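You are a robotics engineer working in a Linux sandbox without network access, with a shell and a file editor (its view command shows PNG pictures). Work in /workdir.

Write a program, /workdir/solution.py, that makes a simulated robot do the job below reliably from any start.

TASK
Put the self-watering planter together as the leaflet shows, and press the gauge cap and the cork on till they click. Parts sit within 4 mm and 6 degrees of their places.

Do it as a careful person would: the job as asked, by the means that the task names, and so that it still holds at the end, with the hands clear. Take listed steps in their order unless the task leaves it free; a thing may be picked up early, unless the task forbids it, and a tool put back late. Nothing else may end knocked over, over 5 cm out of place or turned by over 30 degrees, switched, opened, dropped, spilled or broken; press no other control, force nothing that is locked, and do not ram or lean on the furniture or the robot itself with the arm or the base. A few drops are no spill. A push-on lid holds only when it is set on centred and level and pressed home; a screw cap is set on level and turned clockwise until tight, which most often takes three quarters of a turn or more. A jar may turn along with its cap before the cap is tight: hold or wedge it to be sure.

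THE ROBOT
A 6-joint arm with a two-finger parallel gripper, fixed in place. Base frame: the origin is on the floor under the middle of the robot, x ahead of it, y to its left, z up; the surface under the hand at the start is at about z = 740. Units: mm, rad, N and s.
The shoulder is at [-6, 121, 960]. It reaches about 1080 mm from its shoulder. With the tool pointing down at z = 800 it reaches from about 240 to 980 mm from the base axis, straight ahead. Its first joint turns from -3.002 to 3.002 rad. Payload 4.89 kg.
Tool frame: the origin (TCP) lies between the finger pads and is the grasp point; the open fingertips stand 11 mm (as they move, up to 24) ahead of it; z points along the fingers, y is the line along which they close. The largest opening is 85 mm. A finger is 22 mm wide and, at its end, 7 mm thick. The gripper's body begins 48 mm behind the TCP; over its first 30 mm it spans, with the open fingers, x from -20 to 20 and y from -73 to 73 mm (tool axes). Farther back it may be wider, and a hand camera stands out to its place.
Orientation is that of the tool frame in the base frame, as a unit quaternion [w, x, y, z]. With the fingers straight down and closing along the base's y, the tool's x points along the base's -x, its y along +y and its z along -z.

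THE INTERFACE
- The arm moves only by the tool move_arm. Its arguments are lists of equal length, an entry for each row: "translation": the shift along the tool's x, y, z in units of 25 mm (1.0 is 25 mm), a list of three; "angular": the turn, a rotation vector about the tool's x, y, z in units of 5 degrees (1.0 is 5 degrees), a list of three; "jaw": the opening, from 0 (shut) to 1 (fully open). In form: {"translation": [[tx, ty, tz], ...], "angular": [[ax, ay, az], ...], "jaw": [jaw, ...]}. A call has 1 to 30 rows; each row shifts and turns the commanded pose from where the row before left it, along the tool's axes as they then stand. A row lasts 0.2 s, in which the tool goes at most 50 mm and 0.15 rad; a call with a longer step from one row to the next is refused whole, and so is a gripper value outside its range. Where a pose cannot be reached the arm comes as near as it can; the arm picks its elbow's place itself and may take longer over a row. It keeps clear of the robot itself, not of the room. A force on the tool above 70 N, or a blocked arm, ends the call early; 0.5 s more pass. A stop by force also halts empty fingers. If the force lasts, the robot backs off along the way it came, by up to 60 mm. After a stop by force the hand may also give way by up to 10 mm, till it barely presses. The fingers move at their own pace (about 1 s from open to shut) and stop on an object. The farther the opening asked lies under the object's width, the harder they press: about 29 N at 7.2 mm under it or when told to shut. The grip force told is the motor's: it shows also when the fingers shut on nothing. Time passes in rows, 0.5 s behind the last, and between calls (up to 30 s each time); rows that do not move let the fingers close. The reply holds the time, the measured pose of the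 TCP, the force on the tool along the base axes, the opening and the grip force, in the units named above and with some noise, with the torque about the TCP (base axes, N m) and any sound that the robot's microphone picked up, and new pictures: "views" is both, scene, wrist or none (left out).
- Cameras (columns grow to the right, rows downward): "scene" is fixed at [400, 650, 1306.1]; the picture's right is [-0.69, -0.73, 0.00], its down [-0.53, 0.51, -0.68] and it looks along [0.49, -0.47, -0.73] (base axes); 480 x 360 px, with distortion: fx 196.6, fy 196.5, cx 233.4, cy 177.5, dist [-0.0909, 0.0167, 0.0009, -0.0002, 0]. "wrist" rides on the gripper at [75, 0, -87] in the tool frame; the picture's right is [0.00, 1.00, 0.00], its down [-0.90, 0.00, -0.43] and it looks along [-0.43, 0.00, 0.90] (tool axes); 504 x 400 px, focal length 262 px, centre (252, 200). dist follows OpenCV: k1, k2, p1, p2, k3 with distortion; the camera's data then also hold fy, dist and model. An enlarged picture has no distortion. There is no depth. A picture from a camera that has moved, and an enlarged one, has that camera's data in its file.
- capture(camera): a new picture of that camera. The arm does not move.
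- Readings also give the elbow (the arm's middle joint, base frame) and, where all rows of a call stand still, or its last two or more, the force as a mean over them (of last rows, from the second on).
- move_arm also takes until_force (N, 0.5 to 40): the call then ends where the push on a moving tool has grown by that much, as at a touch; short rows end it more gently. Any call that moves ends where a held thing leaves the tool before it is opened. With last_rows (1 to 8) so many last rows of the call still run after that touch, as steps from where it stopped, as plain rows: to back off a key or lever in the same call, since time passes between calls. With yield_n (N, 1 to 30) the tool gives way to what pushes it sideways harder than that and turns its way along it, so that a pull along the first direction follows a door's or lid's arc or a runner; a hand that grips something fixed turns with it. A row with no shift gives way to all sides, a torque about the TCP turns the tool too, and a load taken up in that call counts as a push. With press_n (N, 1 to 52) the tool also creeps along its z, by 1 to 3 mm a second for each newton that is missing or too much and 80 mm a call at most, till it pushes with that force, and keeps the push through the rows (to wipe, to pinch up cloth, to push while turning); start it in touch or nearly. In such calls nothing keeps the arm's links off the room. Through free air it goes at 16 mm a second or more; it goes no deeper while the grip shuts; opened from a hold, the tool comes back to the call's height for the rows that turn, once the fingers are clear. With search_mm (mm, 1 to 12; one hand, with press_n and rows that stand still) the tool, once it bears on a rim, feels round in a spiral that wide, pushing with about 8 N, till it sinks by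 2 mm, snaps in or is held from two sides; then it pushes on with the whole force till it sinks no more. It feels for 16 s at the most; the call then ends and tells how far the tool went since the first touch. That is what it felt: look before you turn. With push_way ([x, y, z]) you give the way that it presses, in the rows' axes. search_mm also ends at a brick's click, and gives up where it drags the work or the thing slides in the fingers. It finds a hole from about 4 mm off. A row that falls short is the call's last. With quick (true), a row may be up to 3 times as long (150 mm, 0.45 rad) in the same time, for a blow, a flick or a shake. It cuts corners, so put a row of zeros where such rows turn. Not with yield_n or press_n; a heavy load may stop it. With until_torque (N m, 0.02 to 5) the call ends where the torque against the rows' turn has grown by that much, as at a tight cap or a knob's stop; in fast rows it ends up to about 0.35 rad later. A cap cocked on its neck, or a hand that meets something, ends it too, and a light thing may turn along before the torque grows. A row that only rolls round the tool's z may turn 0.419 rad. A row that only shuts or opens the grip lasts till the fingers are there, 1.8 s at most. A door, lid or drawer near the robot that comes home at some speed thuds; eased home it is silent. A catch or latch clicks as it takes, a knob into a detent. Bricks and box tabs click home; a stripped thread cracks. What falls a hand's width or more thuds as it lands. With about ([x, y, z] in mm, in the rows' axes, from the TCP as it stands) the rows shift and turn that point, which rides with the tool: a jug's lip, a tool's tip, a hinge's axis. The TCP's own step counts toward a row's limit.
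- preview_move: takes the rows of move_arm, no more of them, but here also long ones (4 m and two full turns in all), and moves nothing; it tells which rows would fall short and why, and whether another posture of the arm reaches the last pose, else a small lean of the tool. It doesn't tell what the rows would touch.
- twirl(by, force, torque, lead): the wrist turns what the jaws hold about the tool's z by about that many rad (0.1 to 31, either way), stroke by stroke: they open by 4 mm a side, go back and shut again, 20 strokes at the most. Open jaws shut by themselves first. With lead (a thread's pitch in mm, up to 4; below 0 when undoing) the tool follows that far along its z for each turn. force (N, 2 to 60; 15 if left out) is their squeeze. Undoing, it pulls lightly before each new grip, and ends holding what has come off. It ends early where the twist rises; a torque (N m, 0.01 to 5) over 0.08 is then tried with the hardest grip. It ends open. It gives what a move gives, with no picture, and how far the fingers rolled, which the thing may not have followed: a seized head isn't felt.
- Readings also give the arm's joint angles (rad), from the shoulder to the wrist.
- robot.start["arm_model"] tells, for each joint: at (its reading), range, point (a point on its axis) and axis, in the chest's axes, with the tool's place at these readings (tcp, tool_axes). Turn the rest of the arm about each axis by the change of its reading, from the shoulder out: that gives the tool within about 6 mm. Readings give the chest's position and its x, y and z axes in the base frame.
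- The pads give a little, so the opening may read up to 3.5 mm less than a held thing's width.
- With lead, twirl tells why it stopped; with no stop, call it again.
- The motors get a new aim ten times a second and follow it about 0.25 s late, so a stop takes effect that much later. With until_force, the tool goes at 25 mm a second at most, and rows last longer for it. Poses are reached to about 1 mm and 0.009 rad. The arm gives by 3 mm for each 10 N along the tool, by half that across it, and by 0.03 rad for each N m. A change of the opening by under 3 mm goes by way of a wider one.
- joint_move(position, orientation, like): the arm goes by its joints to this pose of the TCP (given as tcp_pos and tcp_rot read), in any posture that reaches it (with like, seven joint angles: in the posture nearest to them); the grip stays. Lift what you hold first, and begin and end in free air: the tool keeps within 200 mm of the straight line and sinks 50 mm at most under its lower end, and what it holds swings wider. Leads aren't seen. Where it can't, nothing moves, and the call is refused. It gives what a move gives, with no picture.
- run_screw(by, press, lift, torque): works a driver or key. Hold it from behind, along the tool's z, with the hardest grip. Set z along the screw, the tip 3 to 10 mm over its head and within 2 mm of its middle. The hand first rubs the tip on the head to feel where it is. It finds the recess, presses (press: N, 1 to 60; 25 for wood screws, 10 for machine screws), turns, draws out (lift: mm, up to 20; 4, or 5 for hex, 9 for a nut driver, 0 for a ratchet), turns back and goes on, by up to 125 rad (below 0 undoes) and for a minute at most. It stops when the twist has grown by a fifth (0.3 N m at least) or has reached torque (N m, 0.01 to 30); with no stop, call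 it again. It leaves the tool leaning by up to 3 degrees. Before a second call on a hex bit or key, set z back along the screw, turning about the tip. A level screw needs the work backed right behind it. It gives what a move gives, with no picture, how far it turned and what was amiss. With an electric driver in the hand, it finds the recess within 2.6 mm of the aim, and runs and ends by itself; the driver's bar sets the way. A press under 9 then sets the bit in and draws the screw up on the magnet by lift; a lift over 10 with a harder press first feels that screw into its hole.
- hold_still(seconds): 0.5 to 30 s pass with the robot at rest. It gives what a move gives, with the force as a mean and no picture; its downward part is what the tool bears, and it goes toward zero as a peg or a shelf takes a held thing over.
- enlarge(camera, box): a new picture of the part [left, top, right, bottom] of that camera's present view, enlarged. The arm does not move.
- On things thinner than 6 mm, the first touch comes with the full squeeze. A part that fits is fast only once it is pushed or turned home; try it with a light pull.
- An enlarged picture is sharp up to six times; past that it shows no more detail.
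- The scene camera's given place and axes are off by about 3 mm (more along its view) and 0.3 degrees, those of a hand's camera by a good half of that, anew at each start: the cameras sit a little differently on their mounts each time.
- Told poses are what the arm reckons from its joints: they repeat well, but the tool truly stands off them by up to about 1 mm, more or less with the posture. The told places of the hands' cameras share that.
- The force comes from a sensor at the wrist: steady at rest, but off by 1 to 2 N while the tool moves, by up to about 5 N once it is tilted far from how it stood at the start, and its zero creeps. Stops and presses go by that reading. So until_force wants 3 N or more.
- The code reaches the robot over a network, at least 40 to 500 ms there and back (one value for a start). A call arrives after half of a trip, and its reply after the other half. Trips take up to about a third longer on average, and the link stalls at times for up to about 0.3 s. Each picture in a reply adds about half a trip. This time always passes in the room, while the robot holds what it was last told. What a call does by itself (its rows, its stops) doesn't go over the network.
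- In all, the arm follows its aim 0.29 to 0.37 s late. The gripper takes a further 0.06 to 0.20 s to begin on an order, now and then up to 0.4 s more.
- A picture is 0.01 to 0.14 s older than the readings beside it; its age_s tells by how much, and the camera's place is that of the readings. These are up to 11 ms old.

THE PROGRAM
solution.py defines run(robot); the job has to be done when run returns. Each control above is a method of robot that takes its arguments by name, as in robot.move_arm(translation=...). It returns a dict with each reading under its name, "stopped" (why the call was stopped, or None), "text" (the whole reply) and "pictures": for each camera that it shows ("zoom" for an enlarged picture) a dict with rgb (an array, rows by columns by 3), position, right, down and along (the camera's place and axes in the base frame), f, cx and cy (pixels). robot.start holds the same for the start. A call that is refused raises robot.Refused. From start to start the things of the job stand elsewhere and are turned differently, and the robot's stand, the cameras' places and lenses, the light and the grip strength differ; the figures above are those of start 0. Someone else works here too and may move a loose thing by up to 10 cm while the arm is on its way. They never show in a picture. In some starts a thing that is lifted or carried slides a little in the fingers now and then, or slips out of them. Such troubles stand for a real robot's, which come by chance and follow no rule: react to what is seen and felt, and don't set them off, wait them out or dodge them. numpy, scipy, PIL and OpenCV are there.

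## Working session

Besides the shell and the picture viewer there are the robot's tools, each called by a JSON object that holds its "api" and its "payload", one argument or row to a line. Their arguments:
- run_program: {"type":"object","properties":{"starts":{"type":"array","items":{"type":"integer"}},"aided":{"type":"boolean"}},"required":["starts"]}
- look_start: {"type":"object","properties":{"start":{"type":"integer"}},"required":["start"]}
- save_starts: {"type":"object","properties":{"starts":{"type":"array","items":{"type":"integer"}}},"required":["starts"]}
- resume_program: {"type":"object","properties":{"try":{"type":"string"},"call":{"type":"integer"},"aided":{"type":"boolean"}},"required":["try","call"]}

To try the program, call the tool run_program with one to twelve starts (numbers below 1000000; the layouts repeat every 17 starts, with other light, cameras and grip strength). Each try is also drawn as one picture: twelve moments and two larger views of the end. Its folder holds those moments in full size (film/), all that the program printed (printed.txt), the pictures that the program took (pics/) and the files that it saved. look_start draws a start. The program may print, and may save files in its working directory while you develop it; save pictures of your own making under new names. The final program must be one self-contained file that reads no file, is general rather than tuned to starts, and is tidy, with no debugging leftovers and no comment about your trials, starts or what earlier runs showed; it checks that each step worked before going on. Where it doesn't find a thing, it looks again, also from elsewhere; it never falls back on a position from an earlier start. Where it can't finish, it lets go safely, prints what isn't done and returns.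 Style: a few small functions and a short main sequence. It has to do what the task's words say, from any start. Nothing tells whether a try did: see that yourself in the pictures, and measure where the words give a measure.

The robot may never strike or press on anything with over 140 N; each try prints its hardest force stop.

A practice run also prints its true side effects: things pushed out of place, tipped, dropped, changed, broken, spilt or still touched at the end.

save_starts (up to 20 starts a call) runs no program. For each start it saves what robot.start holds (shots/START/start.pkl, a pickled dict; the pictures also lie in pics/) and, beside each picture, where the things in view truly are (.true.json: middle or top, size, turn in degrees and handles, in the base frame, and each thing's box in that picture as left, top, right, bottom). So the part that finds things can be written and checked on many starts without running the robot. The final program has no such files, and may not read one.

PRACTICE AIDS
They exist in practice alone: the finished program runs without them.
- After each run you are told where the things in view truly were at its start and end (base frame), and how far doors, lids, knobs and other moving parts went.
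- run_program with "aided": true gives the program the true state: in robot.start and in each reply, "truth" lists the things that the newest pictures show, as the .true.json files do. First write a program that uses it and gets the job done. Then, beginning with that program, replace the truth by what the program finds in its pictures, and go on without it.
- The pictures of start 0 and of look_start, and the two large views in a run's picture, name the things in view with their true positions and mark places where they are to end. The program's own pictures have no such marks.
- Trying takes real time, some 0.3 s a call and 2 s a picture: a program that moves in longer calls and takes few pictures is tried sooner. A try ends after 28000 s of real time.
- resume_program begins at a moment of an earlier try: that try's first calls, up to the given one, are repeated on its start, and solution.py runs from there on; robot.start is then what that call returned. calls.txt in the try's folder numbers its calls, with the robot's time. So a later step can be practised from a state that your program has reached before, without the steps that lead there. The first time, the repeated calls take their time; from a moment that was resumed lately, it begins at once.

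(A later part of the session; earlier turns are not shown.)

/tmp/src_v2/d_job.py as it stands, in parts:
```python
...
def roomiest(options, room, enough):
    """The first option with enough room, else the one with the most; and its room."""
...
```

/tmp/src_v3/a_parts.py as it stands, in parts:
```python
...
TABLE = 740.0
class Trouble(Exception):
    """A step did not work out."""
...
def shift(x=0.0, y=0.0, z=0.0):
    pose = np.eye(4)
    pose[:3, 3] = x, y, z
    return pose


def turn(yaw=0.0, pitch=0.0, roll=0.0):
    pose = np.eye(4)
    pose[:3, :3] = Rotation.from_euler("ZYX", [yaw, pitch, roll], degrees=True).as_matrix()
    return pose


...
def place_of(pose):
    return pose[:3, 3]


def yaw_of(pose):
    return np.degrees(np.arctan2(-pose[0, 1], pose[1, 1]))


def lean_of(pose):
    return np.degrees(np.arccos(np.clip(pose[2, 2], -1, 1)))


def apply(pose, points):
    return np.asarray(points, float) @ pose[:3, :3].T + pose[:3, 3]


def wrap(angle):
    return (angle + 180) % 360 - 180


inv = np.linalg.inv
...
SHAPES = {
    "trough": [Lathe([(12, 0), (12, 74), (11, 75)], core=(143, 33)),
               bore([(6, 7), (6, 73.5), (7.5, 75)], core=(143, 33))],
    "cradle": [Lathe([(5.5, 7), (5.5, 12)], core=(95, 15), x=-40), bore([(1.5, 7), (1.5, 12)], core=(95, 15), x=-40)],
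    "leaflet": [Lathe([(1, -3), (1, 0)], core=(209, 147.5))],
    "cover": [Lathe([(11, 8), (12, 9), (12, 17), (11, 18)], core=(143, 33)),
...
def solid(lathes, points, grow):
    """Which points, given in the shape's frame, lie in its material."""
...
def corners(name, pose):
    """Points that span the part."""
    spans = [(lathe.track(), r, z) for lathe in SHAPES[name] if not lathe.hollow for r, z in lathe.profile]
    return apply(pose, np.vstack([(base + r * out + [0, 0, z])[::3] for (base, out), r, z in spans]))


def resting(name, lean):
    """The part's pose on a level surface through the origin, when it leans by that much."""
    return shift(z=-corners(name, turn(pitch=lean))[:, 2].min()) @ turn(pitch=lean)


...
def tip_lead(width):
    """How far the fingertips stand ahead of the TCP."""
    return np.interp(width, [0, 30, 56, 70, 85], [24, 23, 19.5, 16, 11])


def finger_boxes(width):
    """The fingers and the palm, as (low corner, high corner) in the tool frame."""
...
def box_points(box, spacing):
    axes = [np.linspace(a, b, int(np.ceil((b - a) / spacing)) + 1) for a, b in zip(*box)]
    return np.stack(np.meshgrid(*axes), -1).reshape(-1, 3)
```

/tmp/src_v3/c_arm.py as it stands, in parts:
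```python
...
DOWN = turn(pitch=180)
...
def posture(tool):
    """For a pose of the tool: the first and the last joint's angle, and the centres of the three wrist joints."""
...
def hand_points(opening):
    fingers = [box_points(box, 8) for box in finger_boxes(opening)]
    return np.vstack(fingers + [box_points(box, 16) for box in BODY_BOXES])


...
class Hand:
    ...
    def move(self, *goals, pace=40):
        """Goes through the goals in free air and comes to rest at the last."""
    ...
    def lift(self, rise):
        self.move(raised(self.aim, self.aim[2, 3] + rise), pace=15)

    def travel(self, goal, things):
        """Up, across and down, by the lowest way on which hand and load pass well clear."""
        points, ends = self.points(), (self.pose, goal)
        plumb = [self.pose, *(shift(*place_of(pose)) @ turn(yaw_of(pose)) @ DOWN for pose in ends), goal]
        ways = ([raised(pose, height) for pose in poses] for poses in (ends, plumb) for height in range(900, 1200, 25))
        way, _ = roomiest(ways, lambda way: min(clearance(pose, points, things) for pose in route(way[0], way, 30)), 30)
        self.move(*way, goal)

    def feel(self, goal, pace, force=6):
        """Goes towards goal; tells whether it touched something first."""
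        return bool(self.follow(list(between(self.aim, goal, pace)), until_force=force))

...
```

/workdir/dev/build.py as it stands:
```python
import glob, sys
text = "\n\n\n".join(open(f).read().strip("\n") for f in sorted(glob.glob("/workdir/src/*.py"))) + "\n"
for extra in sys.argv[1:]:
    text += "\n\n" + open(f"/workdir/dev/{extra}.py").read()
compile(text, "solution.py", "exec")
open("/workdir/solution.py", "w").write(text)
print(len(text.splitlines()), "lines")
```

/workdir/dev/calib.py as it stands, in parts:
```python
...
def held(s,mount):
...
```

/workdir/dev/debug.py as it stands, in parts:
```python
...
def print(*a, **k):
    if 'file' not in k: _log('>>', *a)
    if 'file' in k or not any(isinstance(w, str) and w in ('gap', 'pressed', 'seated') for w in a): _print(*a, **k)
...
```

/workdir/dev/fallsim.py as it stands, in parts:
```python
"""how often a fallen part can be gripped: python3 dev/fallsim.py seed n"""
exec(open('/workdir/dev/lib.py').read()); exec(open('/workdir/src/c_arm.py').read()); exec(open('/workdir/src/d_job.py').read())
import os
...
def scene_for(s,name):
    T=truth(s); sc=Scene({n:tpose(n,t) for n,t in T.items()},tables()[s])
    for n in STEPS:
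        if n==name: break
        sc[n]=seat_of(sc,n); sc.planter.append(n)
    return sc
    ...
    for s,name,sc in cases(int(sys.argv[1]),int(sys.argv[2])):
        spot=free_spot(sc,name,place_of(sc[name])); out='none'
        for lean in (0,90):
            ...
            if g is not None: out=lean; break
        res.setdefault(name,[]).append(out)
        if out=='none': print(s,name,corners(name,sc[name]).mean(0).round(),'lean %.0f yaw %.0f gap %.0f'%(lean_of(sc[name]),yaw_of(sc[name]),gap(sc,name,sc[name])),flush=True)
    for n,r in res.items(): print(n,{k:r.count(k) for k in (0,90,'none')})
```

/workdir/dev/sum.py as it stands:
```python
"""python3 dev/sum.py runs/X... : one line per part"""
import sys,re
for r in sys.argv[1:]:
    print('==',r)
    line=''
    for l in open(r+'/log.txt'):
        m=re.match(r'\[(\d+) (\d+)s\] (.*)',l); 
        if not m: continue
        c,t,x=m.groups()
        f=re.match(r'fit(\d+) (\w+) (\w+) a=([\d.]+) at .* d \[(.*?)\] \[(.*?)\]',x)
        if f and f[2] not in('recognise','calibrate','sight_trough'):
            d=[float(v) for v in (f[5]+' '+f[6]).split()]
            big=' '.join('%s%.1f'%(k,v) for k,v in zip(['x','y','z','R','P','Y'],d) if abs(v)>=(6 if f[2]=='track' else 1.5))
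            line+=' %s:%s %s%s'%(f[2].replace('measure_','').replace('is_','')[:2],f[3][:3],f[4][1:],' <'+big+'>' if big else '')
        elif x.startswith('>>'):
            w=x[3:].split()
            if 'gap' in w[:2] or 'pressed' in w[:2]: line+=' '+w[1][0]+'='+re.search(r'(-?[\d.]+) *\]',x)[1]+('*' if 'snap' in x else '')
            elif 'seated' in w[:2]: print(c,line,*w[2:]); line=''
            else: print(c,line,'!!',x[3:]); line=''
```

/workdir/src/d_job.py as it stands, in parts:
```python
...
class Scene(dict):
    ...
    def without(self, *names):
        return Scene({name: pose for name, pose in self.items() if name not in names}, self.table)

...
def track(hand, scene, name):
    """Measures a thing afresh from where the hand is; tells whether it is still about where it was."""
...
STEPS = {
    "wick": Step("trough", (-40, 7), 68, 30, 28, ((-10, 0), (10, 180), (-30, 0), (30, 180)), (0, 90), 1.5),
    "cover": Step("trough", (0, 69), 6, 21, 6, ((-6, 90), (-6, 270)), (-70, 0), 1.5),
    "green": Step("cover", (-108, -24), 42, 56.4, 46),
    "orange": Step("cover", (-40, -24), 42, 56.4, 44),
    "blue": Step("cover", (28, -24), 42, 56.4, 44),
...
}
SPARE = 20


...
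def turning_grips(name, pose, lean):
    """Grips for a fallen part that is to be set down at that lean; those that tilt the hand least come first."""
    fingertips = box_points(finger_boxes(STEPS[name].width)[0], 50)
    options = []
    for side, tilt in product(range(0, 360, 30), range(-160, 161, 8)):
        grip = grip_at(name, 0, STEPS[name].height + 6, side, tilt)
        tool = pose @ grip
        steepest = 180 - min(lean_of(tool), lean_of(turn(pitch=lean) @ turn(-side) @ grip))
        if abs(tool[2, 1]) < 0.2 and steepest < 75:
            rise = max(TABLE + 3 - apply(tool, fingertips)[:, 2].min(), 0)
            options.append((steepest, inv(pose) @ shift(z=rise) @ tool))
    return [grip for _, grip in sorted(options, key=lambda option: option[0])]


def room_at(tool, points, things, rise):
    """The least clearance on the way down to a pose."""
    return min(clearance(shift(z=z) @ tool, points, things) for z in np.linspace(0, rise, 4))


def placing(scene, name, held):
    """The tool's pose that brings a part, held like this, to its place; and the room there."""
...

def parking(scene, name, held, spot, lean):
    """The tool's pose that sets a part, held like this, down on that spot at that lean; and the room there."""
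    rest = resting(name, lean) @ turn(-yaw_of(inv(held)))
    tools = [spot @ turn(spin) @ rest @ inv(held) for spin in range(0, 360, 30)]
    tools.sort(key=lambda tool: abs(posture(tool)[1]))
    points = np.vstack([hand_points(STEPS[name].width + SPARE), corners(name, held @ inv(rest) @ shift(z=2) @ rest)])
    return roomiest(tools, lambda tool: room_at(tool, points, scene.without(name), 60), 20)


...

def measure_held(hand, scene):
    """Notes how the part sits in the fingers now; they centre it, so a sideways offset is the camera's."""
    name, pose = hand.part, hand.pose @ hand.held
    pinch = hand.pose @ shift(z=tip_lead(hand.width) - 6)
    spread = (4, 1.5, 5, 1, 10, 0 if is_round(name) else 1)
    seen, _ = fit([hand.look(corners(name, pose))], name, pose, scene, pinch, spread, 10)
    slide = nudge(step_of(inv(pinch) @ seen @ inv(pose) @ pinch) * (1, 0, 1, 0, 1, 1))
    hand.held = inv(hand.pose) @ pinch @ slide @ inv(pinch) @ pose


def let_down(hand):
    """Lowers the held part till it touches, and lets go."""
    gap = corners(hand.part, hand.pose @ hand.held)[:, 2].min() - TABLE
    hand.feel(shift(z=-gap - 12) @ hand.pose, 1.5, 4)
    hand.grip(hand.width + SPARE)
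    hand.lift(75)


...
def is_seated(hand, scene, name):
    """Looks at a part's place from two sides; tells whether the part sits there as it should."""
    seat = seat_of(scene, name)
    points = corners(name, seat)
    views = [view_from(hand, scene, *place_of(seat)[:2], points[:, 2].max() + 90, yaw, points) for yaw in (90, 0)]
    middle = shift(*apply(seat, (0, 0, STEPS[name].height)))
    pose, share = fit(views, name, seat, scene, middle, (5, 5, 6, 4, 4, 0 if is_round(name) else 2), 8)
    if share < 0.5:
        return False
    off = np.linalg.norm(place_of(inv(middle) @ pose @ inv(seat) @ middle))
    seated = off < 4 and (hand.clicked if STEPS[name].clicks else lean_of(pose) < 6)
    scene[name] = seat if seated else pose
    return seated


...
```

```bash
cd /workdir && python3 - <<'EOF'
p='src/d_job.py'; s=open(p).read()
old=s[s.index('SPARE = 20\n'):s.index('def room_at(')]
new='''# where a fallen part can be pinched: height, thickness, and the turn that makes it a pinch from end to end
PINCHES = {"tube": [(78, 30.4, 0), (50, 21.5, 0), (18, 21.5, 0)], "float": [(103, 12.5, 0), (16, 13.5, 0)],
           "cap": [(26, 30.4, 0), (41, 30.4, 0), (10, 30.4, 0), (25.5, 50.5, 90), (25.5, 50.5, -90)],
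           "cork": [(21.5, 31.4, 0), (14.5, 28.5, 90), (14.5, 28.5, -90)],
           **dict.fromkeys(("green", "orange", "blue"), [(50, 56.4, 0), (20, 45.5, 0)])}
SPARE = 20


@dataclass
class Grip:
    """The part's pose in the tool frame, the opening with it held, and how much wider the fingers come down."""
    held: np.ndarray
    width: float
    spare: float = SPARE


def seat_of(scene, name):
    step = STEPS[name]
    return scene[step.base] @ shift(x=step.seat[0], z=step.seat[1])


def pinching(pinch, width):
    """The tool's pose that closes its fingertips on the origin of that frame, from its z and along its y."""
    return pinch @ DOWN @ shift(z=6 - tip_lead(width))


def upright_grips(name, pose):
    """Grips for a part that stands; the plainest come first."""
    step = STEPS[name]
    holds = sorted(step.holds, key=lambda hold: (abs(hold[0]), abs(wrap(yaw_of(pose) + hold[1] - 45))))
    for spare, tilt, (spot, side) in product((SPARE, 8), (0, -8, 8, -16, 16, -24, 24, -32, 32), holds):
        height = step.height + 6 * np.cos(np.radians(tilt)) + 11 * np.sin(np.radians(abs(tilt)))
        yield Grip(inv(pinching(shift(x=spot, z=height) @ turn(side, tilt), step.width)), step.width, spare)


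def turning_grips(name, pose, lean):
    """Grips for a fallen part that is to be set down at that lean; those that tilt the hand least come first."""
    options = []
    for rank, (height, width, roll) in enumerate(PINCHES[name] if lean else PINCHES[name][:1]):
        fingers = np.vstack([box_points(box, 6) for box in finger_boxes(width + 2)])
        for side, tilt in product([0] if roll else range(0, 360, 15), range(-176, 180, 8)):
            tool = pose @ pinching(shift(z=height) @ turn(side, 0, roll) @ turn(pitch=tilt), width)
            steepest = max(180 - lean_of(tool), abs(180 - lean - lean_of(inv(pose) @ tool)))
            if abs(tool[2, 1]) < (0.55 if lean else 0.3) and steepest < 75:
                tool[2, 3] += max(TABLE + 3 - apply(tool, fingers)[:, 2].min(), 0)
                if not solid(SHAPES[name], apply(inv(pose) @ tool, fingers), -0.5).any():
                    options.append((steepest + 60 * abs(tool[2, 1]) + 5 * rank, inv(tool) @ pose, width))
    options.sort(key=lambda option: option[0])
    return [Grip(held, width, spare) for spare in (SPARE, 8) for _, held, width in options]


'''
s=s.replace(old,new)
old=s[s.index('def parking('):s.index('def measure_held(')]
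new='''def parking(scene, name, grip, spot, lean):
    """The tool's pose that sets a part, gripped like this, down on that spot at that lean; and the room there."""
    rest = resting(name, lean) @ turn(-np.degrees(np.arctan2(grip.held[2, 1], grip.held[2, 0])))
    tools = [spot @ turn(spin) @ rest @ inv(grip.held) for spin in range(0, 360, 30)]
    tools.sort(key=lambda tool: abs(posture(tool)[1]))
    part = corners(name, grip.held @ inv(rest) @ shift(z=2) @ rest)
    points = np.vstack([hand_points(grip.width + SPARE), part])
    return roomiest(tools, lambda tool: room_at(tool, points, scene.without(name), 60), 20)


def choose_grip(scene, name, grips, destination):
    """The grip that leaves room both where the part is and where it is going, or None."""
    things = scene.without(name)

    def room(grip):
        gap = room_at(scene[name] @ inv(grip.held), hand_points(grip.width + grip.spare), things, 75)
        return min(gap, 3 * destination(grip)[1]) if gap > -3 else gap

    grip, gap = roomiest(grips, room, 12)
    return grip if gap > -3 else None


# ---------------------------------------------------------------- handling a part

def take(hand, scene, name, grip):
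    """Grips a part and lifts it."""
    if grip is None:
        del scene[name]
        raise Trouble("there is no room to take it")
    hand.opening = grip.width + grip.spare
    hand.travel(shift(z=75) @ scene[name] @ inv(grip.held), scene)
    there = track(hand, scene, name)
    goal = scene.pop(name) @ inv(grip.held)
    if not there:
        raise Trouble("it is no longer where it was")
    hand.move(shift(z=45) @ goal)
    if not hand.feel(goal, 5):
        hand.grip(0)
    if abs(hand.width - grip.width) > 3:
        hand.grip(grip.width + grip.spare)
        hand.lift(75)
        raise Trouble("the fingers missed it")
    hand.part, hand.held, hand.clicked = name, grip.held, False
    hand.lift(50)


'''
s=s.replace(old,new)
open(p,'w').write(s)
EOF
grep -n "parking\|placing(scene, name, held)" src/d_job.py
```

```text
218:def placing(scene, name, held):
239:def parking(scene, name, grip, spot, lean):
306:    hand.travel(shift(z=60) @ parking(scene, name, hand.held, spot, lean)[0], scene)
308:    goal = parking(scene, name, hand.held, spot, lean)[0]
321:        grip = choose_grip(scene, name, grips, lambda held: parking(scene, name, held, spot, lean))
369:    take(hand, scene, name, choose_grip(scene, name, grips, lambda held: placing(scene, name, held)))
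```

```bash
cd /workdir && python3 - <<'EOF'
p='src/d_job.py'; s=open(p).read()
s=s.replace('''                tool[2, 3] += max(TABLE + 3 - apply(tool, fingers)[:, 2].min(), 0)
                if not solid(SHAPES[name], apply(inv(pose) @ tool, fingers), -0.5).any():
                    options.append((steepest + 60 * abs(tool[2, 1]) + 5 * rank, inv(tool) @ pose, width))
''','''                rise = max(TABLE + 3 - apply(tool, fingers)[:, 2].min(), 0)
                held = inv(shift(z=rise) @ tool) @ pose
                if -rise * tool[2, 2] < 5.5 and not solid(SHAPES[name], apply(inv(held), fingers), -0.5).any():
                    options.append((steepest + 60 * abs(tool[2, 1]) + 5 * rank, held, width))
''')
s=s.replace('''    hand.travel(shift(z=60) @ parking(scene, name, hand.held, spot, lean)[0], scene)
    measure_held(hand, scene)
    goal = parking(scene, name, hand.held, spot, lean)[0]
''','''    hand.travel(shift(z=60) @ parking(scene, name, Grip(hand.held, hand.width), spot, lean)[0], scene)
    measure_held(hand, scene)
    goal = parking(scene, name, Grip(hand.held, hand.width), spot, lean)[0]
''')
s=s.replace("lambda held: parking(scene, name, held, spot, lean))","lambda grip: parking(scene, name, grip, spot, lean))")
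s=s.replace("lambda held: placing(scene, name, held)))","lambda grip: placing(scene, name, grip.held)))")
s=s.replace('''    off = np.linalg.norm(place_of(inv(middle) @ pose @ inv(seat) @ middle))
    seated = off < 4 and (''','''    x, y, z = place_of(inv(middle) @ pose @ inv(seat) @ middle)
    seated = max(np.hypot(x, y), z) < 4 and (''')
open(p,'w').write(s)
p='dev/fallsim.py'; s=open(p).read()
s=s.replace("        spot=free_spot","        t0=time.time(); spot=free_spot").replace("res.setdefault(name,[]).append(out)","res.setdefault(name,[]).append(out); res.setdefault('t',[]).append(round(time.time()-t0))\n        if out!='none' and (g.spare<20 or abs(g.width-STEPS[name].width)>.1): print('   ',s,name,out,g.width,g.spare,'tilt %.0f roll %.2f'%(180-lean_of(sc[name]@inv(g.held)),(sc[name]@inv(g.held))[2,1]))")
s=s.replace("for n,r in res.items(): print","print('max t',max(res.pop('t')))\n    for n,r in res.items(): print")
open(p,'w').write(s)
EOF
export OMP_NUM_THREADS=1; time (python3 dev/fallsim.py 1 20 > /tmp/f1.txt & python3 dev/fallsim.py 2 20 > /tmp/f2.txt; wait); cat /tmp/f1.txt /tmp/f2.txt
```

```text
    14 tube 0 30.4 8 tilt 21 roll 0.26
    2 float 0 12.5 8 tilt 18 roll 0.00
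    6 float 0 12.5 8 tilt 58 roll 0.00
    16 tube 0 30.4 8 tilt 27 roll -0.26
    11 cap 0 30.4 8 tilt 30 roll 0.26
11 cork [803. 516. 753.] lean 180 yaw 137 gap 50
    16 tube 0 30.4 8 tilt 21 roll 0.26
    7 float 0 12.5 8 tilt 18 roll 0.00
    11 cap 90 30.4 8 tilt 52 roll 0.00
    6 float 0 12.5 8 tilt 18 roll 0.00
    6 cap 90 50.5 20 tilt 26 roll -0.00
    15 tube 0 30.4 8 tilt 21 roll 0.26
    16 green 0 56.4 8 tilt 16 roll 0.25
    1 blue 90 45.5 8 tilt 31 roll -0.49
    11 cap 90 50.5 20 tilt 14 roll -0.00
    2 float 90 13.5 8 tilt 6 roll -0.00
    6 cap 90 50.5 20 tilt 26 roll 0.00
    11 float 0 12.5 8 tilt 18 roll -0.00
5 float [878.  13. 747.] lean 90 yaw -62 gap 1
15 float [833. -58. 747.] lean 90 yaw 78 gap 0
    2 float 90 13.5 20 tilt 2 roll 0.00
    14 float 90 13.5 20 tilt 54 roll 0.00
max t 18
green {0: 20, 90: 0, 'none': 0}
blue {0: 19, 90: 1, 'none': 0}
tube {0: 19, 90: 1, 'none': 0}
float {0: 14, 90: 4, 'none': 2}
cap {0: 9, 90: 11, 'none': 0}
cork {0: 12, 90: 7, 'none': 1}
    5 tube 0 30.4 8 tilt 27 roll -0.26
8 cap [699. 473. 755.] lean 90 yaw 146 gap 2
    8 cork 90 28.5 8 tilt 23 roll -0.37
    5 tube 90 30.4 8 tilt 29 roll -0.26
    16 float 0 12.5 8 tilt 18 roll 0.00
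    16 cap 90 50.5 20 tilt 34 roll 0.00
0 cork [854. 613. 756.] lean 68 yaw -63 gap 51
8 float [658.  10. 747.] lean 90 yaw -95 gap 5
    15 tube 0 30.4 8 tilt 34 roll 0.26
    13 cap 90 50.5 8 tilt 42 roll -0.00
    2 cork 90 28.5 20 tilt 6 roll -0.00
    2 green 0 56.4 8 tilt 21 roll -0.25
    9 float 0 12.5 8 tilt 18 roll -0.00
0 cork [814. 656. 756.] lean 68 yaw 155 gap 94
    6 float 90 13.5 20 tilt 2 roll -0.00
    2 green 90 45.5 8 tilt 31 roll 0.49
    14 green 0 56.4 8 tilt 34 roll -0.25
    6 float 0 12.5 8 tilt 18 roll 0.00
    4 cap 0 30.4 8 tilt 30 roll -0.26
    13 cap 0 30.4 8 tilt 26 roll 0.00
    14 tube 90 21.5 20 tilt 2 roll -0.00
    12 float 0 12.5 8 tilt 18 roll 0.00
    11 cork 90 31.4 8 tilt 36 roll -0.00
    11 float 0 12.5 8 tilt 18 roll 0.00
    4 green 0 56.4 8 tilt 27 roll 0.25
    1 tube 90 21.5 20 tilt 2 roll 0.00
    1 float 90 13.5 20 tilt 2 roll 0.00
16 float [710.   2. 747.] lean 90 yaw 151 gap 0
    13 cap 90 50.5 20 tilt 18 roll -0.00
    3 green 0 56.4 8 tilt 16 roll -0.25
    6 float 0 12.5 8 tilt 18 roll 0.00
    2 cap 90 50.5 20 tilt 22 roll 0.00
    13 float 0 12.5 8 tilt 18 roll -0.00
max t 5
green {0: 19, 90: 1, 'none': 0}
blue {0: 20, 90: 0, 'none': 0}
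tube {0: 17, 90: 3, 'none': 0}
float {0: 14, 90: 4, 'none': 2}
cap {0: 11, 90: 8, 'none': 1}
cork {0: 9, 90: 9, 'none': 2}
real	1m31.490s
user	2m38.442s
sys	0m0.119s
```

```bash
cd /workdir && python3 - <<'EOF'
p='src/d_job.py'; s=open(p).read()
s=s.replace('''    """The part's pose in the tool frame, the opening with it held, and how much wider the fingers come down."""
    held: np.ndarray
    width: float
    spare: float = SPARE
''','''    """A part's pose in the tool frame, and the opening with it held."""
    held: np.ndarray
    width: float
''')
s=s.replace("SPARE = 20\n","SPARES = (20, 14, 8)  # how much wider than a part the fingers come down on it, as the room allows\n")
s=s.replace("for spare, tilt, (spot, side) in product((SPARE, 8), (0,","for tilt, (spot, side) in product((0,").replace("step.width)), step.width, spare)","step.width)), step.width)")
s=s.replace("options.append((steepest + 60 * abs(tool[2, 1]) + 5 * rank, held, width))","options.append((steepest + 60 * abs(tool[2, 1]) + 5 * rank, Grip(held, width)))")
s=s.replace('''    options.sort(key=lambda option: option[0])
    return [Grip(held, width, spare) for spare in (SPARE, 8) for _, held, width in options]
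''','''    return [grip for _, grip in sorted(options, key=lambda option: option[0])]
''')
s=s.replace("hand_points(grip.width + SPARE), part]","hand_points(grip.width + SPARES[0]), part]")
s=s.replace("hand.grip(hand.width + SPARE)","hand.grip(hand.width + SPARES[0])")
old=s[s.index('def choose_grip('):s.index('def measure_held(')]
new='''def room_to_take(scene, name, grip, spare):
    return room_at(scene[name] @ inv(grip.held), hand_points(grip.width + spare), scene.without(name), 75)


def choose_grip(scene, name, grips, destination):
    """The grip that leaves room both where the part is and where it is going, or None."""
    def room(grip):
        gap = room_to_take(scene, name, grip, SPARES[-1])
        return min(gap, 3.5 * destination(grip)[1]) if gap > -2 else gap

    grip, gap = roomiest(grips, room, 14)
    return grip if gap > -2 else None


# ---------------------------------------------------------------- handling a part

def take(hand, scene, name, grip):
    """Grips a part and lifts it."""
    if grip is None:
        del scene[name]
        raise Trouble("there is no room to take it")
    spare, _ = roomiest(SPARES, lambda spare: room_to_take(scene, name, grip, spare), 3)
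    hand.opening = grip.width + spare
    hand.travel(shift(z=75) @ scene[name] @ inv(grip.held), scene)
    there = track(hand, scene, name)
    goal = scene.pop(name) @ inv(grip.held)
    if not there:
        raise Trouble("it is no longer where it was")
    hand.move(shift(z=45) @ goal)
    if not hand.feel(goal, 5):
        hand.grip(0)
    if abs(hand.width - grip.width) > 3:
        hand.grip(grip.width + spare)
        hand.lift(75)
        raise Trouble("the fingers missed it")
    hand.part, hand.held, hand.clicked = name, grip.held, False
    hand.lift(50)


'''
s=s.replace(old,new)
open(p,'w').write(s)
p='dev/fallsim.py'; s=open(p).read()
s=s.replace("if out!='none' and (g.spare<20 or abs(g.width-STEPS[name].width)>.1): print('   ',s,name,out,g.width,g.spare,","if out!='none' and 0: print('   ',s,name,out,g.width,")
open(p,'w').write(s)
EOF
cat > dev/gripplan.py <<'EOF'
"""the upright grips chosen in all layouts"""
import sys; __name__='x'; exec(open('/workdir/dev/fallsim.py').read())
for s in range(17):
    out=[]
    for n in STEPS:
        sc=scene_for(s,n); g=choose_grip(sc,n,upright_grips(n,sc[n]),lambda g: placing(sc,n,g.held))
        if g is None: out.append(n+':NONE'); continue
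        sp,room=roomiest(SPARES,lambda k: room_to_take(sc,n,g,k),3); t=180-lean_of(g.held); d=placing(sc,n,g.held)[1]
        if t>1 or sp<20 or room<10 or d<4: out.append('%s t%.0f s%d r%.0f d%.1f'%(n,t,sp,room,d))
    print(s,' | '.join(out))
EOF
export OMP_NUM_THREADS=1; (python3 dev/fallsim.py 1 20 > /tmp/f1.txt & python3 dev/gripplan.py; python3 dev/fallsim.py 2 20 > /tmp/f2.txt; wait); cat /tmp/f1.txt /tmp/f2.txt
```

```text
0 cap t0 s20 r6 d12.6 | cork t16 s20 r26 d8.2
1 
2 wick t16 s20 r92 d79.8 | cork t8 s20 r19 d13.1
3 cap t24 s20 r27 d12.2
4 
5 tube t8 s20 r28 d59.4 | cork t8 s20 r18 d20.3
6 
7 wick t8 s20 r139 d150.2
8 cork t8 s20 r25 d13.1
9 wick t8 s20 r143 d74.5 | cork t8 s20 r16 d13.1
10 
11 cap t16 s20 r11 d12.3 | cork t8 s20 r33 d13.1
12 cap t16 s20 r20 d12.3
13 cork t8 s20 r42 d13.1
14 float t16 s20 r68 d63.5
15 
16 wick t8 s20 r91 d38.4 | cap t8 s20 r16 d12.4
14 tube [967. -22. 755.] lean 86 yaw -76 gap 4
11 cork [803. 516. 753.] lean 180 yaw 137 gap 50
5 float [878.  13. 747.] lean 90 yaw -62 gap 1
15 float [833. -58. 747.] lean 90 yaw 78 gap 0
max t 9
green {0: 20, 90: 0, 'none': 0}
blue {0: 19, 90: 1, 'none': 0}
tube {0: 18, 90: 1, 'none': 1}
float {0: 14, 90: 4, 'none': 2}
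cap {0: 9, 90: 11, 'none': 0}
cork {0: 12, 90: 7, 'none': 1}
8 cap [699. 473. 755.] lean 90 yaw 146 gap 2
0 cork [854. 613. 756.] lean 68 yaw -63 gap 51
8 float [658.  10. 747.] lean 90 yaw -95 gap 5
0 cork [814. 656. 756.] lean 68 yaw 155 gap 94
16 float [710.   2. 747.] lean 90 yaw 151 gap 0
max t 3
green {0: 19, 90: 1, 'none': 0}
blue {0: 19, 90: 1, 'none': 0}
tube {0: 16, 90: 4, 'none': 0}
float {0: 11, 90: 7, 'none': 2}
cap {0: 11, 90: 8, 'none': 1}
cork {0: 9, 90: 9, 'none': 2}
```

```bash
cd /workdir && python3 dev/build.py debug
```

```text
1266 lines
```

{"api": "run_program", "payload": {
  "starts": [23,25,27,28,32,33],
  "aided": true
}}

```text
start 23: the program ran to its end; ended at 416 s after 199 calls; force stops 0; side effects: none; picture: runs/028_start23/film.png
truly, at the start (base frame, mm): clay wick middle [390.0, 564.0, 758.0], turned 138.0 degrees; bamboo cover middle [461.0, 213.0, 758.0], turned -79.0 degrees; green potted succulent middle [876.0, -92.0, 795.0], turned 141.0 degrees; orange potted succulent middle [683.0, -127.0, 782.0], turned 93.0 degrees; blue potted succulent middle [508.0, -60.0, 789.0], turned -99.0 degrees; gauge tube middle [713.0, -262.0, 788.0], turned -126.0 degrees; red float middle [773.0, -101.0, 803.0], turned -85.0 degrees; gauge cap middle [679.0, 463.0, 765.0], turned -53.0 degrees; filler cork middle [642.0, 399.0, 755.0], turned 4.0 degrees; ceramic trough middle [670.0, 150.0, 777.0], turned -90.0 degrees; planter leaflet middle [879.0, 317.0, 873.0], turned -80.0 degrees; gauge holder middle [770.0, -69.0, 758.0], turned -85.0 degrees
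truly, at the end (base frame, mm): bamboo cover middle [670.0, 150.0, 827.0], turned -90.0 degrees; green potted succulent middle [671.0, 257.0, 840.0], turned -174.0 degrees; orange potted succulent middle [671.0, 189.0, 827.0], turned 138.0 degrees; blue potted succulent middle [671.0, 121.0, 834.0], turned -55.0 degrees; gauge tube middle [670.0, 21.0, 805.0], turned -81.0 degrees; red float middle [670.0, 21.0, 818.0], turned -40.0 degrees; gauge cap middle [670.0, 21.0, 871.0], turned -10.0 degrees; filler cork middle [670.0, 67.0, 846.0], turned 48.0 degrees; ceramic trough middle [670.0, 150.0, 777.0], turned -90.0 degrees; gauge holder middle [770.0, -69.0, 758.0], turned -85.0 degrees; planter leaflet middle [879.0, 317.0, 873.0], turned -80.0 degrees

start 25: the program ran to its end; ended at 495 s after 219 calls; force stops 0; side effects: none; picture: runs/028_start25/film.png
truly, at the start (base frame, mm): clay wick middle [498.0, 693.0, 758.0], turned 141.0 degrees; bamboo cover middle [421.0, 309.0, 758.0], turned -118.0 degrees; green potted succulent middle [839.0, -56.0, 795.0], turned 16.0 degrees; orange potted succulent middle [421.0, -14.0, 782.0], turned 154.0 degrees; blue potted succulent middle [451.0, 90.0, 789.0], turned 19.0 degrees; gauge tube middle [770.0, 365.0, 788.0], turned -16.0 degrees; red float middle [620.0, -11.0, 803.0], turned -94.0 degrees; gauge cap middle [735.0, 563.0, 765.0], turned -171.0 degrees; filler cork middle [674.0, 508.0, 755.0], turned 168.0 degrees; ceramic trough middle [670.0, 300.0, 777.0], turned -90.0 degrees; gauge holder middle [623.0, 20.0, 758.0], turned -94.0 degrees
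truly, at the end (base frame, mm): bamboo cover middle [670.0, 300.0, 827.0], turned -90.0 degrees; green potted succulent middle [671.0, 408.0, 840.0], turned 58.0 degrees; orange potted succulent middle [670.0, 340.0, 827.0], turned -167.0 degrees; blue potted succulent middle [670.0, 272.0, 834.0], turned 64.0 degrees; gauge tube middle [670.0, 173.0, 805.0], turned 29.0 degrees; red float middle [670.0, 172.0, 818.0], turned -50.0 degrees; gauge cap middle [670.0, 173.0, 871.0], turned -130.0 degrees; filler cork middle [670.0, 217.0, 846.0], turned -43.0 degrees; ceramic trough middle [670.0, 300.0, 777.0], turned -90.0 degrees; gauge holder middle [623.0, 20.0, 758.0], turned -94.0 degrees; planter leaflet middle [911.0, 434.0, 873.0], turned -90.0 degrees
orange: the fingers missed it

start 27: the program ran to its end; ended at 449 s after 199 calls; force stops 0; side effects: none; picture: runs/028_start27/film.png
truly, at the start (base frame, mm): clay wick middle [737.0, 499.0, 758.0], turned 30.0 degrees; bamboo cover middle [500.0, 170.0, 758.0], turned -28.0 degrees; green potted succulent middle [878.0, 152.0, 795.0], turned 82.0 degrees; orange potted succulent middle [661.0, -114.0, 782.0], turned 126.0 degrees; blue potted succulent middle [874.0, -187.0, 789.0], turned -118.0 degrees; gauge tube middle [606.0, 20.0, 788.0], turned -168.0 degrees; gauge cap middle [566.0, 472.0, 765.0], turned -91.0 degrees; filler cork middle [863.0, 397.0, 755.0], turned -78.0 degrees; ceramic trough middle [770.0, 200.0, 777.0], turned -90.0 degrees; gauge holder middle [841.0, -31.0, 758.0], turned -94.0 degrees
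truly, at the end (base frame, mm): bamboo cover middle [771.0, 200.0, 827.0], turned -90.0 degrees; green potted succulent middle [771.0, 308.0, 840.0], turned 142.0 degrees; orange potted succulent middle [771.0, 239.0, 827.0], turned 171.0 degrees; blue potted succulent middle [771.0, 171.0, 834.0], turned -73.0 degrees; gauge tube middle [771.0, 71.0, 805.0], turned -123.0 degrees; red float middle [770.0, 72.0, 818.0], turned -49.0 degrees; gauge cap middle [771.0, 71.0, 871.0], turned -45.0 degrees; filler cork middle [771.0, 117.0, 846.0], turned -3.0 degrees; ceramic trough middle [770.0, 200.0, 777.0], turned -90.0 degrees; gauge holder middle [841.0, -31.0, 758.0], turned -94.0 degrees; planter leaflet middle [1044.0, 218.0, 873.0], turned -87.0 degrees

start 28: the program ran to its end; ended at 779 s after 283 calls; force stops 0; side effects: none; picture: runs/028_start28/film.png
truly, at the start (base frame, mm): clay wick middle [623.0, 606.0, 758.0], turned 9.0 degrees; bamboo cover middle [474.0, 392.0, 758.0], turned 179.0 degrees; green potted succulent middle [472.0, 167.0, 795.0], turned -7.0 degrees; orange potted succulent middle [558.0, 205.0, 782.0], turned 27.0 degrees; blue potted succulent middle [533.0, -4.0, 789.0], turned -151.0 degrees; gauge tube middle [738.0, -127.0, 788.0], turned -40.0 degrees; red float middle [806.0, -9.0, 803.0], turned -88.0 degrees; gauge cap middle [818.0, 338.0, 765.0], turned -127.0 degrees; filler cork middle [827.0, 521.0, 755.0], turned -157.0 degrees
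truly, at the end (base frame, mm): bamboo cover middle [721.0, 299.0, 827.0], turned -90.0 degrees; green potted succulent middle [720.0, 407.0, 840.0], turned 38.0 degrees; orange potted succulent middle [721.0, 340.0, 827.0], turned 73.0 degrees; blue potted succulent middle [721.0, 272.0, 834.0], turned -104.0 degrees; gauge tube middle [721.0, 171.0, 805.0], turned 41.0 degrees; red float middle [721.0, 171.0, 818.0], turned -44.0 degrees; gauge cap middle [721.0, 171.0, 871.0], turned -30.0 degrees; filler cork middle [721.0, 216.0, 846.0], turned -81.0 degrees; ceramic trough middle [720.0, 300.0, 777.0], turned -90.0 degrees; gauge holder middle [806.0, 23.0, 758.0], turned -88.0 degrees; planter leaflet middle [968.0, 417.0, 873.0], turned -90.0 degrees
tube: it slipped out of the fingers
cap: the planter is not to be seen

start 32: the program ran to its end; ended at 479 s after 192 calls; force stops 0; side effects: none; picture: runs/028_start32/film.png
truly, at the start (base frame, mm): clay wick middle [404.0, 328.0, 758.0], turned -139.0 degrees; bamboo cover middle [567.0, 174.0, 758.0], turned -90.0 degrees; green potted succulent middle [706.0, -150.0, 795.0], turned -71.0 degrees; orange potted succulent middle [822.0, 132.0, 782.0], turned 82.0 degrees; blue potted succulent middle [707.0, -44.0, 789.0], turned -101.0 degrees; gauge tube middle [629.0, -37.0, 788.0], turned 22.0 degrees; red float middle [867.0, -77.0, 803.0], turned -96.0 degrees; gauge cap middle [669.0, 641.0, 765.0], turned 75.0 degrees; filler cork middle [615.0, 552.0, 755.0], turned 24.0 degrees; ceramic trough middle [720.0, 200.0, 777.0], turned -90.0 degrees
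truly, at the end (base frame, mm): bamboo cover middle [720.0, 200.0, 827.0], turned -90.0 degrees; green potted succulent middle [721.0, 307.0, 840.0], turned -26.0 degrees; orange potted succulent middle [721.0, 239.0, 827.0], turned 157.0 degrees; blue potted succulent middle [721.0, 171.0, 834.0], turned -57.0 degrees; gauge tube middle [720.0, 72.0, 805.0], turned 66.0 degrees; red float middle [720.0, 71.0, 818.0], turned -51.0 degrees; gauge cap middle [720.0, 72.0, 871.0], turned 120.0 degrees; filler cork middle [720.0, 117.0, 846.0], turned 68.0 degrees; ceramic trough middle [720.0, 200.0, 777.0], turned -90.0 degrees; gauge holder middle [871.0, -45.0, 758.0], turned -96.0 degrees; planter leaflet middle [987.0, 261.0, 873.0], turned -86.0 degrees

start 33: the program ran to its end; ended at 580 s after 248 calls; force stops 0; side effects: none; picture: runs/028_start33/film.png
truly, at the start (base frame, mm): clay wick middle [707.0, 653.0, 758.0], turned -23.0 degrees; bamboo cover middle [503.0, 148.0, 758.0], turned -98.0 degrees; green potted succulent middle [873.0, -20.0, 795.0], turned 81.0 degrees; orange potted succulent middle [798.0, -141.0, 782.0], turned 3.0 degrees; blue potted succulent middle [630.0, -19.0, 789.0], turned -88.0 degrees; gauge tube middle [765.0, 263.0, 788.0], turned 99.0 degrees; red float middle [767.0, 11.0, 803.0], turned -90.0 degrees; gauge cap middle [759.0, 325.0, 765.0], turned -145.0 degrees; filler cork middle [732.0, 536.0, 755.0], turned 63.0 degrees; gauge holder middle [767.0, 43.0, 758.0], turned -90.0 degrees
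truly, at the end (base frame, mm): bamboo cover middle [671.0, 200.0, 827.0], turned -90.0 degrees; green potted succulent middle [672.0, 308.0, 840.0], turned 126.0 degrees; orange potted succulent middle [671.0, 239.0, 827.0], turned 50.0 degrees; blue potted succulent middle [671.0, 171.0, 834.0], turned -43.0 degrees; gauge tube middle [671.0, 72.0, 805.0], turned 162.0 degrees; red float middle [670.0, 71.0, 818.0], turned -45.0 degrees; gauge cap middle [671.0, 72.0, 871.0], turned 140.0 degrees; filler cork middle [671.0, 117.0, 846.0], turned 108.0 degrees; ceramic trough middle [670.0, 200.0, 777.0], turned -90.0 degrees; gauge holder middle [767.0, 43.0, 758.0], turned -90.0 degrees; planter leaflet middle [955.0, 283.0, 873.0], turned -90.0 degrees
wick: it slipped out of the fingers
cover: the fingers missed it
```

```bash
cd /workdir; python3 dev/sum.py runs/028_start*; grep -h mount runs/028_start*/log.txt
```

```text
== runs/028_start23
41  tr:wic .94 tr:tro .76 he:wic .85 g=-0. se:wic .67 <P1.9>
60  tr:cov .76 tr:tro .79 he:cov .73 g=0.5 se:cov .74
79  tr:gre .75 tr:cov .72 he:gre .75 g=-0.3 se:gre .73
97  tr:ora .80 tr:cov .67 he:ora .78 g=-0.4 se:ora .73
115  tr:blu .76 tr:cov .67 he:blu .77 g=0.2 se:blu .75
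135  tr:tub .77 tr:cov .67 he:tub .80 g=-0.2 se:tub .78
154  tr:flo .82 tr:cov .72 he:flo .76 g=0.3 se:flo .77
176  tr:cap .60 tr:cov .71 he:cap .71 g=1.6 se:cap .75 snap
198  tr:cor .79 tr:cov .72 he:cor .80 g=5.1 se:cor .82 snap
== runs/028_start25
41  tr:wic .94 tr:tro .87 he:wic .89 g=-0.1 se:wic .69
59  tr:cov .77 tr:tro .75 he:cov .73 g=0. se:cov .74
79  tr:gre .74 tr:cov .70 he:gre .74 g=-0. se:gre .78
86  tr:ora .80 !! orange: the fingers missed it
103  !! located orange [481. -40. 793.] lean 0 truth [481.0, -40.0, 782.0] 0
122  tr:ora .78 tr:cov .65 he:ora .76 g=-0. se:ora .75
140  tr:blu .76 tr:cov .69 he:blu .80 g=-0.1 se:blu .81 <z-1.7>
159  tr:tub .69 tr:cov .72 he:tub .75 g=0.2 se:tub .71
178  tr:flo .81 tr:cov .69 he:flo .78 g=-0.3 se:flo .76
198  tr:cap .60 tr:cov .70 he:cap .66 g=1.9 se:cap .74 snap
218  tr:cor .72 tr:cov .67 he:cor .77 g=4.7 se:cor .88 snap
== runs/028_start27
41  tr:wic .92 tr:tro .75 he:wic .86 g=-0.1 se:wic .66 <x1.5 P-1.7>
59  tr:cov .74 tr:tro .77 he:cov .70 g=0.6 se:cov .72
78  tr:gre .70 tr:cov .66 he:gre .74 g=-0.4 se:gre .75
98  tr:ora .78 tr:cov .66 he:ora .77 g=-0.8 se:ora .74
120  tr:blu .73 tr:cov .69 he:blu .75 g=0.6 se:blu .74 <P1.6>
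139  tr:tub .71 tr:cov .69 he:tub .74 g=0. se:tub .74
158  tr:flo .81 tr:cov .72 he:flo .77 g=0. se:flo .76
178  tr:cap .60 tr:cov .73 he:cap .67 g=-1.7 se:cap .64 snap
198  tr:cor .72 tr:cov .68 he:cor .82 g=5.1 se:cor .82 snap
== runs/028_start28
41  tr:wic .95 tr:tro .78 he:wic .87 g=-0.1 se:wic .64
69  tr:cov .75 tr:tro .81 he:cov .74 g=2.8 tr:tro .82 he:cov .76 g=0. se:cov .72
88  tr:gre .81 tr:cov .74 he:gre .78 g=-0.5 se:gre .81 <z-1.5>
106  tr:ora .81 tr:cov .69 he:ora .78 g=-0.1 se:ora .78 <y1.5 z-1.5>
124  tr:blu .79 tr:cov .73 he:blu .80 g=-0.1 se:blu .72 <z-2.1>
131  tr:tub .77 !! tube: it slipped out of the fingers
152  !! located tube [734. -61. 799.] lean 0 truth [734.0, -61.0, 788.0] 0
171  tr:tub .76 tr:cov .71 he:tub .78 g=-0.2 se:tub .76 <z-1.6>
190  tr:flo .83 tr:cov .70 he:flo .76 g=0.7 se:flo .73
233  tr:cap .59 tr:cov .39 tr:cov .45 tr:cov .44 !! cap: the planter is not to be seen
260  he:cap .53 <z-7.4 P5.8> tr:cap .70 tr:cov .72 he:cap .73 g=1.5 se:cap .73 snap
282  tr:cor .70 tr:cov .68 he:cor .67 <x1.5 z8.1 P-3.6> g=6.4 se:cor .92 snap
== runs/028_start32
41  tr:wic .88 tr:tro .75 he:wic .91 g=-0.3 se:wic .74
59  tr:cov .70 tr:tro .79 he:cov .75 g=0.8 se:cov .74
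77  tr:gre .75 tr:cov .72 he:gre .75 g=0.4 se:gre .80
95  tr:ora .78 tr:cov .67 he:ora .75 g=-0.1 se:ora .72
113  tr:blu .74 tr:cov .63 he:blu .77 g=0.9 se:blu .82
132  tr:tub .76 tr:cov .69 he:tub .73 g=0.3 se:tub .75
151  tr:flo .75 tr:cov .71 he:flo .74 g=-0.2 se:flo .78
171  tr:cap .65 tr:cov .70 he:cap .69 g=1.6 se:cap .78 snap
191  tr:cor .83 tr:cov .75 he:cor .75 g=5.8 se:cor .91 snap
== runs/028_start33
31  tr:wic .82 !! wick: it slipped out of the fingers
47  !! located wick [700. 654. 764.] lean 0 truth [701.0, 653.0, 758.0] 0
66  tr:wic .90 tr:tro .74 he:wic .78 g=0.3 se:wic .79
73  tr:cov .76 !! cover: the fingers missed it
94  !! located cover [411. 137. 753.] lean 0 truth [412.0, 149.0, 758.0] 0
112  tr:cov .75 tr:tro .83 he:cov .77 g=1. se:cov .79
130  tr:gre .73 tr:cov .79 he:gre .72 g=-0.3 se:gre .81
148  tr:ora .81 tr:cov .72 he:ora .76 g=-0. se:ora .80
167  tr:blu .75 tr:cov .70 he:blu .76 g=-0.3 se:blu .81
188  tr:tub .78 tr:cov .66 he:tub .48 <x3.8 z2.7> g=3.5 se:tub .80
207  tr:flo .78 tr:cov .67 he:flo .74 <z1.7> g=-0.1 se:flo .77
227  tr:cap .72 tr:cov .76 he:cap .76 g=1.3 se:cap .77 snap
247  tr:cor .79 tr:cov .74 he:cor .80 g=4.9 se:cor .88 snap
[22 60s] mount [ 0.14 -2.29 -4.45] [-0.11  0.08  0.  ] trough [670.07 150.07 740.  ] -90.07858936267212
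[22 64s] mount [ 1.46 -0.01 -3.13] [-0.08 -0.02  0.  ] trough [669.48 299.89 740.  ] -90.20567233017697
[22 65s] mount [-0.95 -0.54 -1.1 ] [-0.07  0.13  0.  ] trough [770.06 199.63 740.  ] -90.08479293753274
[22 70s] mount [-0.03 -0.79 -7.78] [ 0.   -0.15  0.  ] trough [719.6  299.72 740.  ] -89.8094074695976
[22 68s] mount [1.5  1.77 1.47] [-0.07  0.13  0.  ] trough [720.05 199.8  740.  ] -90.26482843484939
[24 67s] mount [-1.05  0.36 -2.38] [-0.08  0.07  0.  ] trough [670.47 199.81 740.  ] -90.06907425144259
```

```bash
cd /workdir && awk '/track cap/{c++} c==1' runs/028_start28/log.txt | grep -vE "recog" | head -14 | cut -c1-190; echo ...; grep -E "fit.* (track cover|measure_held)" runs/028_start28/log.txt | tail -8 | cut -c1-190; echo; grep -B7 -A9 "measure_held tube" runs/028_start33/log.txt | cut -c1-190; ls runs/028_start28/*track_cover.jpg | tail -6
```

```text
[192 522s] fit040 track cap a=0.59 at [817.6 337.7 740. ] yaw -0.0 d [ 0.2 -0.1  0. ] [0. 0. 0.] err [-0.39 -0.35] dz 0.0
[193 524s]       mv 2  [821.6, 335.1, 829.4] F [0.2, -0.3, 0.9] w 50.8   
[194 528s]       mv 9 {'until_force': 6} [821.9, 334.4, 784.8] F [0.0, -0.5, 0.9] w 50.8   
[195 530s]       mv 2  [821.8, 334.4, 785.1] F [0.0, -0.7, 1.7] w 31.0   
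[196 532s]    truth cap [818.0, 337.0, 766.0] -> [818.0, 337.0, 816.0] -128.0 0 [790.0, 841.0]
[196 532s]       mv 5  [821.9, 334.8, 835.0] F [0.0, -0.8, -0.2] w 31.0   
[197 538s]    truth cap [818.0, 337.0, 816.0] -> [721.0, 170.0, 999.0] -12.0 1 [973.0, 1024.0]
[197 538s]       mv 22  [720.8, 175.5, 1018.4] F [-0.1, 0.8, -0.8] w 29.9   
[198 538s] fit041 track cover a=0.39 at [720.5 299.9 809. ] yaw -90.0 d [-1.4  0.5  0. ] [ 0.   0.  -0.1] err [-0.53  0.95] dz 0.0
[199 541s]    truth cap [721.0, 170.0, 999.0] -> [721.0, 171.0, 1111.0] -12.0 0 [1085.0, 1136.0]
[199 541s]       mv 4  [720.7, 175.4, 1130.3] F [0.2, 0.2, -0.4] w 29.9   
[200 546s]    truth cap [721.0, 171.0, 1111.0] -> [471.0, 419.0, 1109.0] -102.0 16 [1080.0, 1139.0]
[200 546s]       mv 18  [469.9, 419.2, 1129.7] F [-0.1, -0.3, -0.1] w 29.9   
[202 551s]    truth cap [471.0, 419.0, 1109.0] -> [471.0, 0.0, 1110.0] -102.0 16 [1081.0, 1140.0]
...
[198 538s] fit041 track cover a=0.39 at [720.5 299.9 809. ] yaw -90.0 d [-1.4  0.5  0. ] [ 0.   0.  -0.1] err [-0.53  0.95] dz 0.0
[211 583s] fit042 track cover a=0.45 at [721.3 299.6 809. ] yaw -90.5 d [-1.   1.2  0. ] [ 0.   0.  -0.6] err [0.26 0.55] dz 0.0
[222 622s] fit043 track cover a=0.44 at [721.6 299.4 809. ] yaw -90.5 d [-0.8  1.5  0. ] [ 0.   0.  -0.6] err [0.57 0.35] dz 0.0
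[235 669s] fit044 measure_held cap a=0.53 at [575.5 527.3 807. ] yaw 59.6 d [-0.7 -0.4 -7.4] [0.1 5.8 0. ] err [-0.35  0.47] dz -1.5
[248 700s] fit046 track cover a=0.72 at [720.1 298.6 809. ] yaw -89.9 d [-0.1  0.1  0. ] [0. 0. 0.] err [-0.9  -0.37] dz 0.0
[250 703s] fit047 measure_held cap a=0.73 at [720.6 170.6 882.6] yaw 105.0 d [0.  0.3 0.6] [-0.1 -0.  -0. ] err [-0.49 -0.45] dz 0.5
[270 750s] fit050 track cover a=0.68 at [720.5 298.7 809. ] yaw -90.0 d [-0.1  0.4  0. ] [ 0.  0. -0.] err [-0.51 -0.3 ] dz 0.0
[272 753s] fit051 measure_held cork a=0.67 at [720.6 216.4 866.5] yaw 75.4 d [ 1.5 -0.2  8.1] [-0.7 -3.6 -0. ] err [-0.2  -0.52] dz -0.1

[173 417s]    truth tube [764.0, 262.0, 788.0] -> [763.0, 262.0, 832.0] 102.0 2 [783.0, 880.0]
[173 417s]       mv 5  [765.1, 261.8, 884.9] F [0.0, 0.7, -0.3] w 29.5   
[174 420s]    truth tube [763.0, 262.0, 832.0] -> [670.0, 70.0, 988.0] 162.0 2 [939.0, 1037.0]
[174 420s]       mv 13  [670.9, 71.1, 1041.5] F [0.1, -0.2, -0.5] w 29.5   
[175 420s] fit030 track cover a=0.66 at [671.4 199.1 809. ] yaw -90.1 d [ 0.1  0.4 -0. ] [0. 0. 0.] err [ 0.37 -0.95] dz -0.0
[176 423s]    truth tube [670.0, 70.0, 988.0] -> [670.0, 70.0, 899.0] 162.0 2 [850.0, 948.0]
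[176 423s]       mv 5  [671.4, 71.4, 952.4] F [-0.3, 1.0, -0.3] w 29.5   
[177 423s] fit031 measure_held tube a=0.48 at [669.2  67.  854.8] yaw 59.8 d [3.8 0.8 2.7] [-1.   0.3 -0. ] err [ 0.03 -2.67] dz 4.6
[178 426s]    truth tube [670.0, 70.0, 899.0] -> [670.0, 74.0, 875.0] 162.0 2 [826.0, 924.0]
[178 426s]       mv 4  [671.5, 74.6, 928.8] F [0.2, 0.6, -0.3] w 29.5   
[179 432s]    truth tube [670.0, 74.0, 875.0] -> [670.0, 73.0, 825.0] 162.0 2 [776.0, 874.0]
[179 432s]       mv 30 {'until_force': 6} [671.5, 74.2, 878.1] F [-1.3, -1.9, 0.9] w 29.5   
[180 436s]    truth tube [670.0, 73.0, 825.0] -> [670.0, 72.0, 806.0] 162.0 2 [757.0, 854.0]
[180 436s]       mv 17 {'until_force': 6} [671.3, 74.0, 859.0] F [-1.9, -2.3, 0.4] w 29.5  stopped in row 13: the force on the tool changed by as much as was asked; the commanded po 
[181 438s]       mv 6 {'until_force': 9} [671.2, 74.0, 858.7] F [-1.7, -3.0, 1.6] w 29.5  stopped in row 5: the force on the tool changed by as much as was asked; the commanded pos 
[182 439s]       mv 6 {'until_force': 12} [671.0, 73.8, 858.2] F [-2.1, -3.2, 0.4] w 29.5  stopped in row 6: the force on the tool changed by as much as was asked; the commanded pos 
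[182 439s] >> tube gap [-0.2 -1.   3.5] 
runs/028_start28/f037_track_cover.jpg
runs/028_start28/f041_track_cover.jpg
runs/028_start28/f042_track_cover.jpg
runs/028_start28/f043_track_cover.jpg
runs/028_start28/f046_track_cover.jpg
runs/028_start28/f050_track_cover.jpg
```

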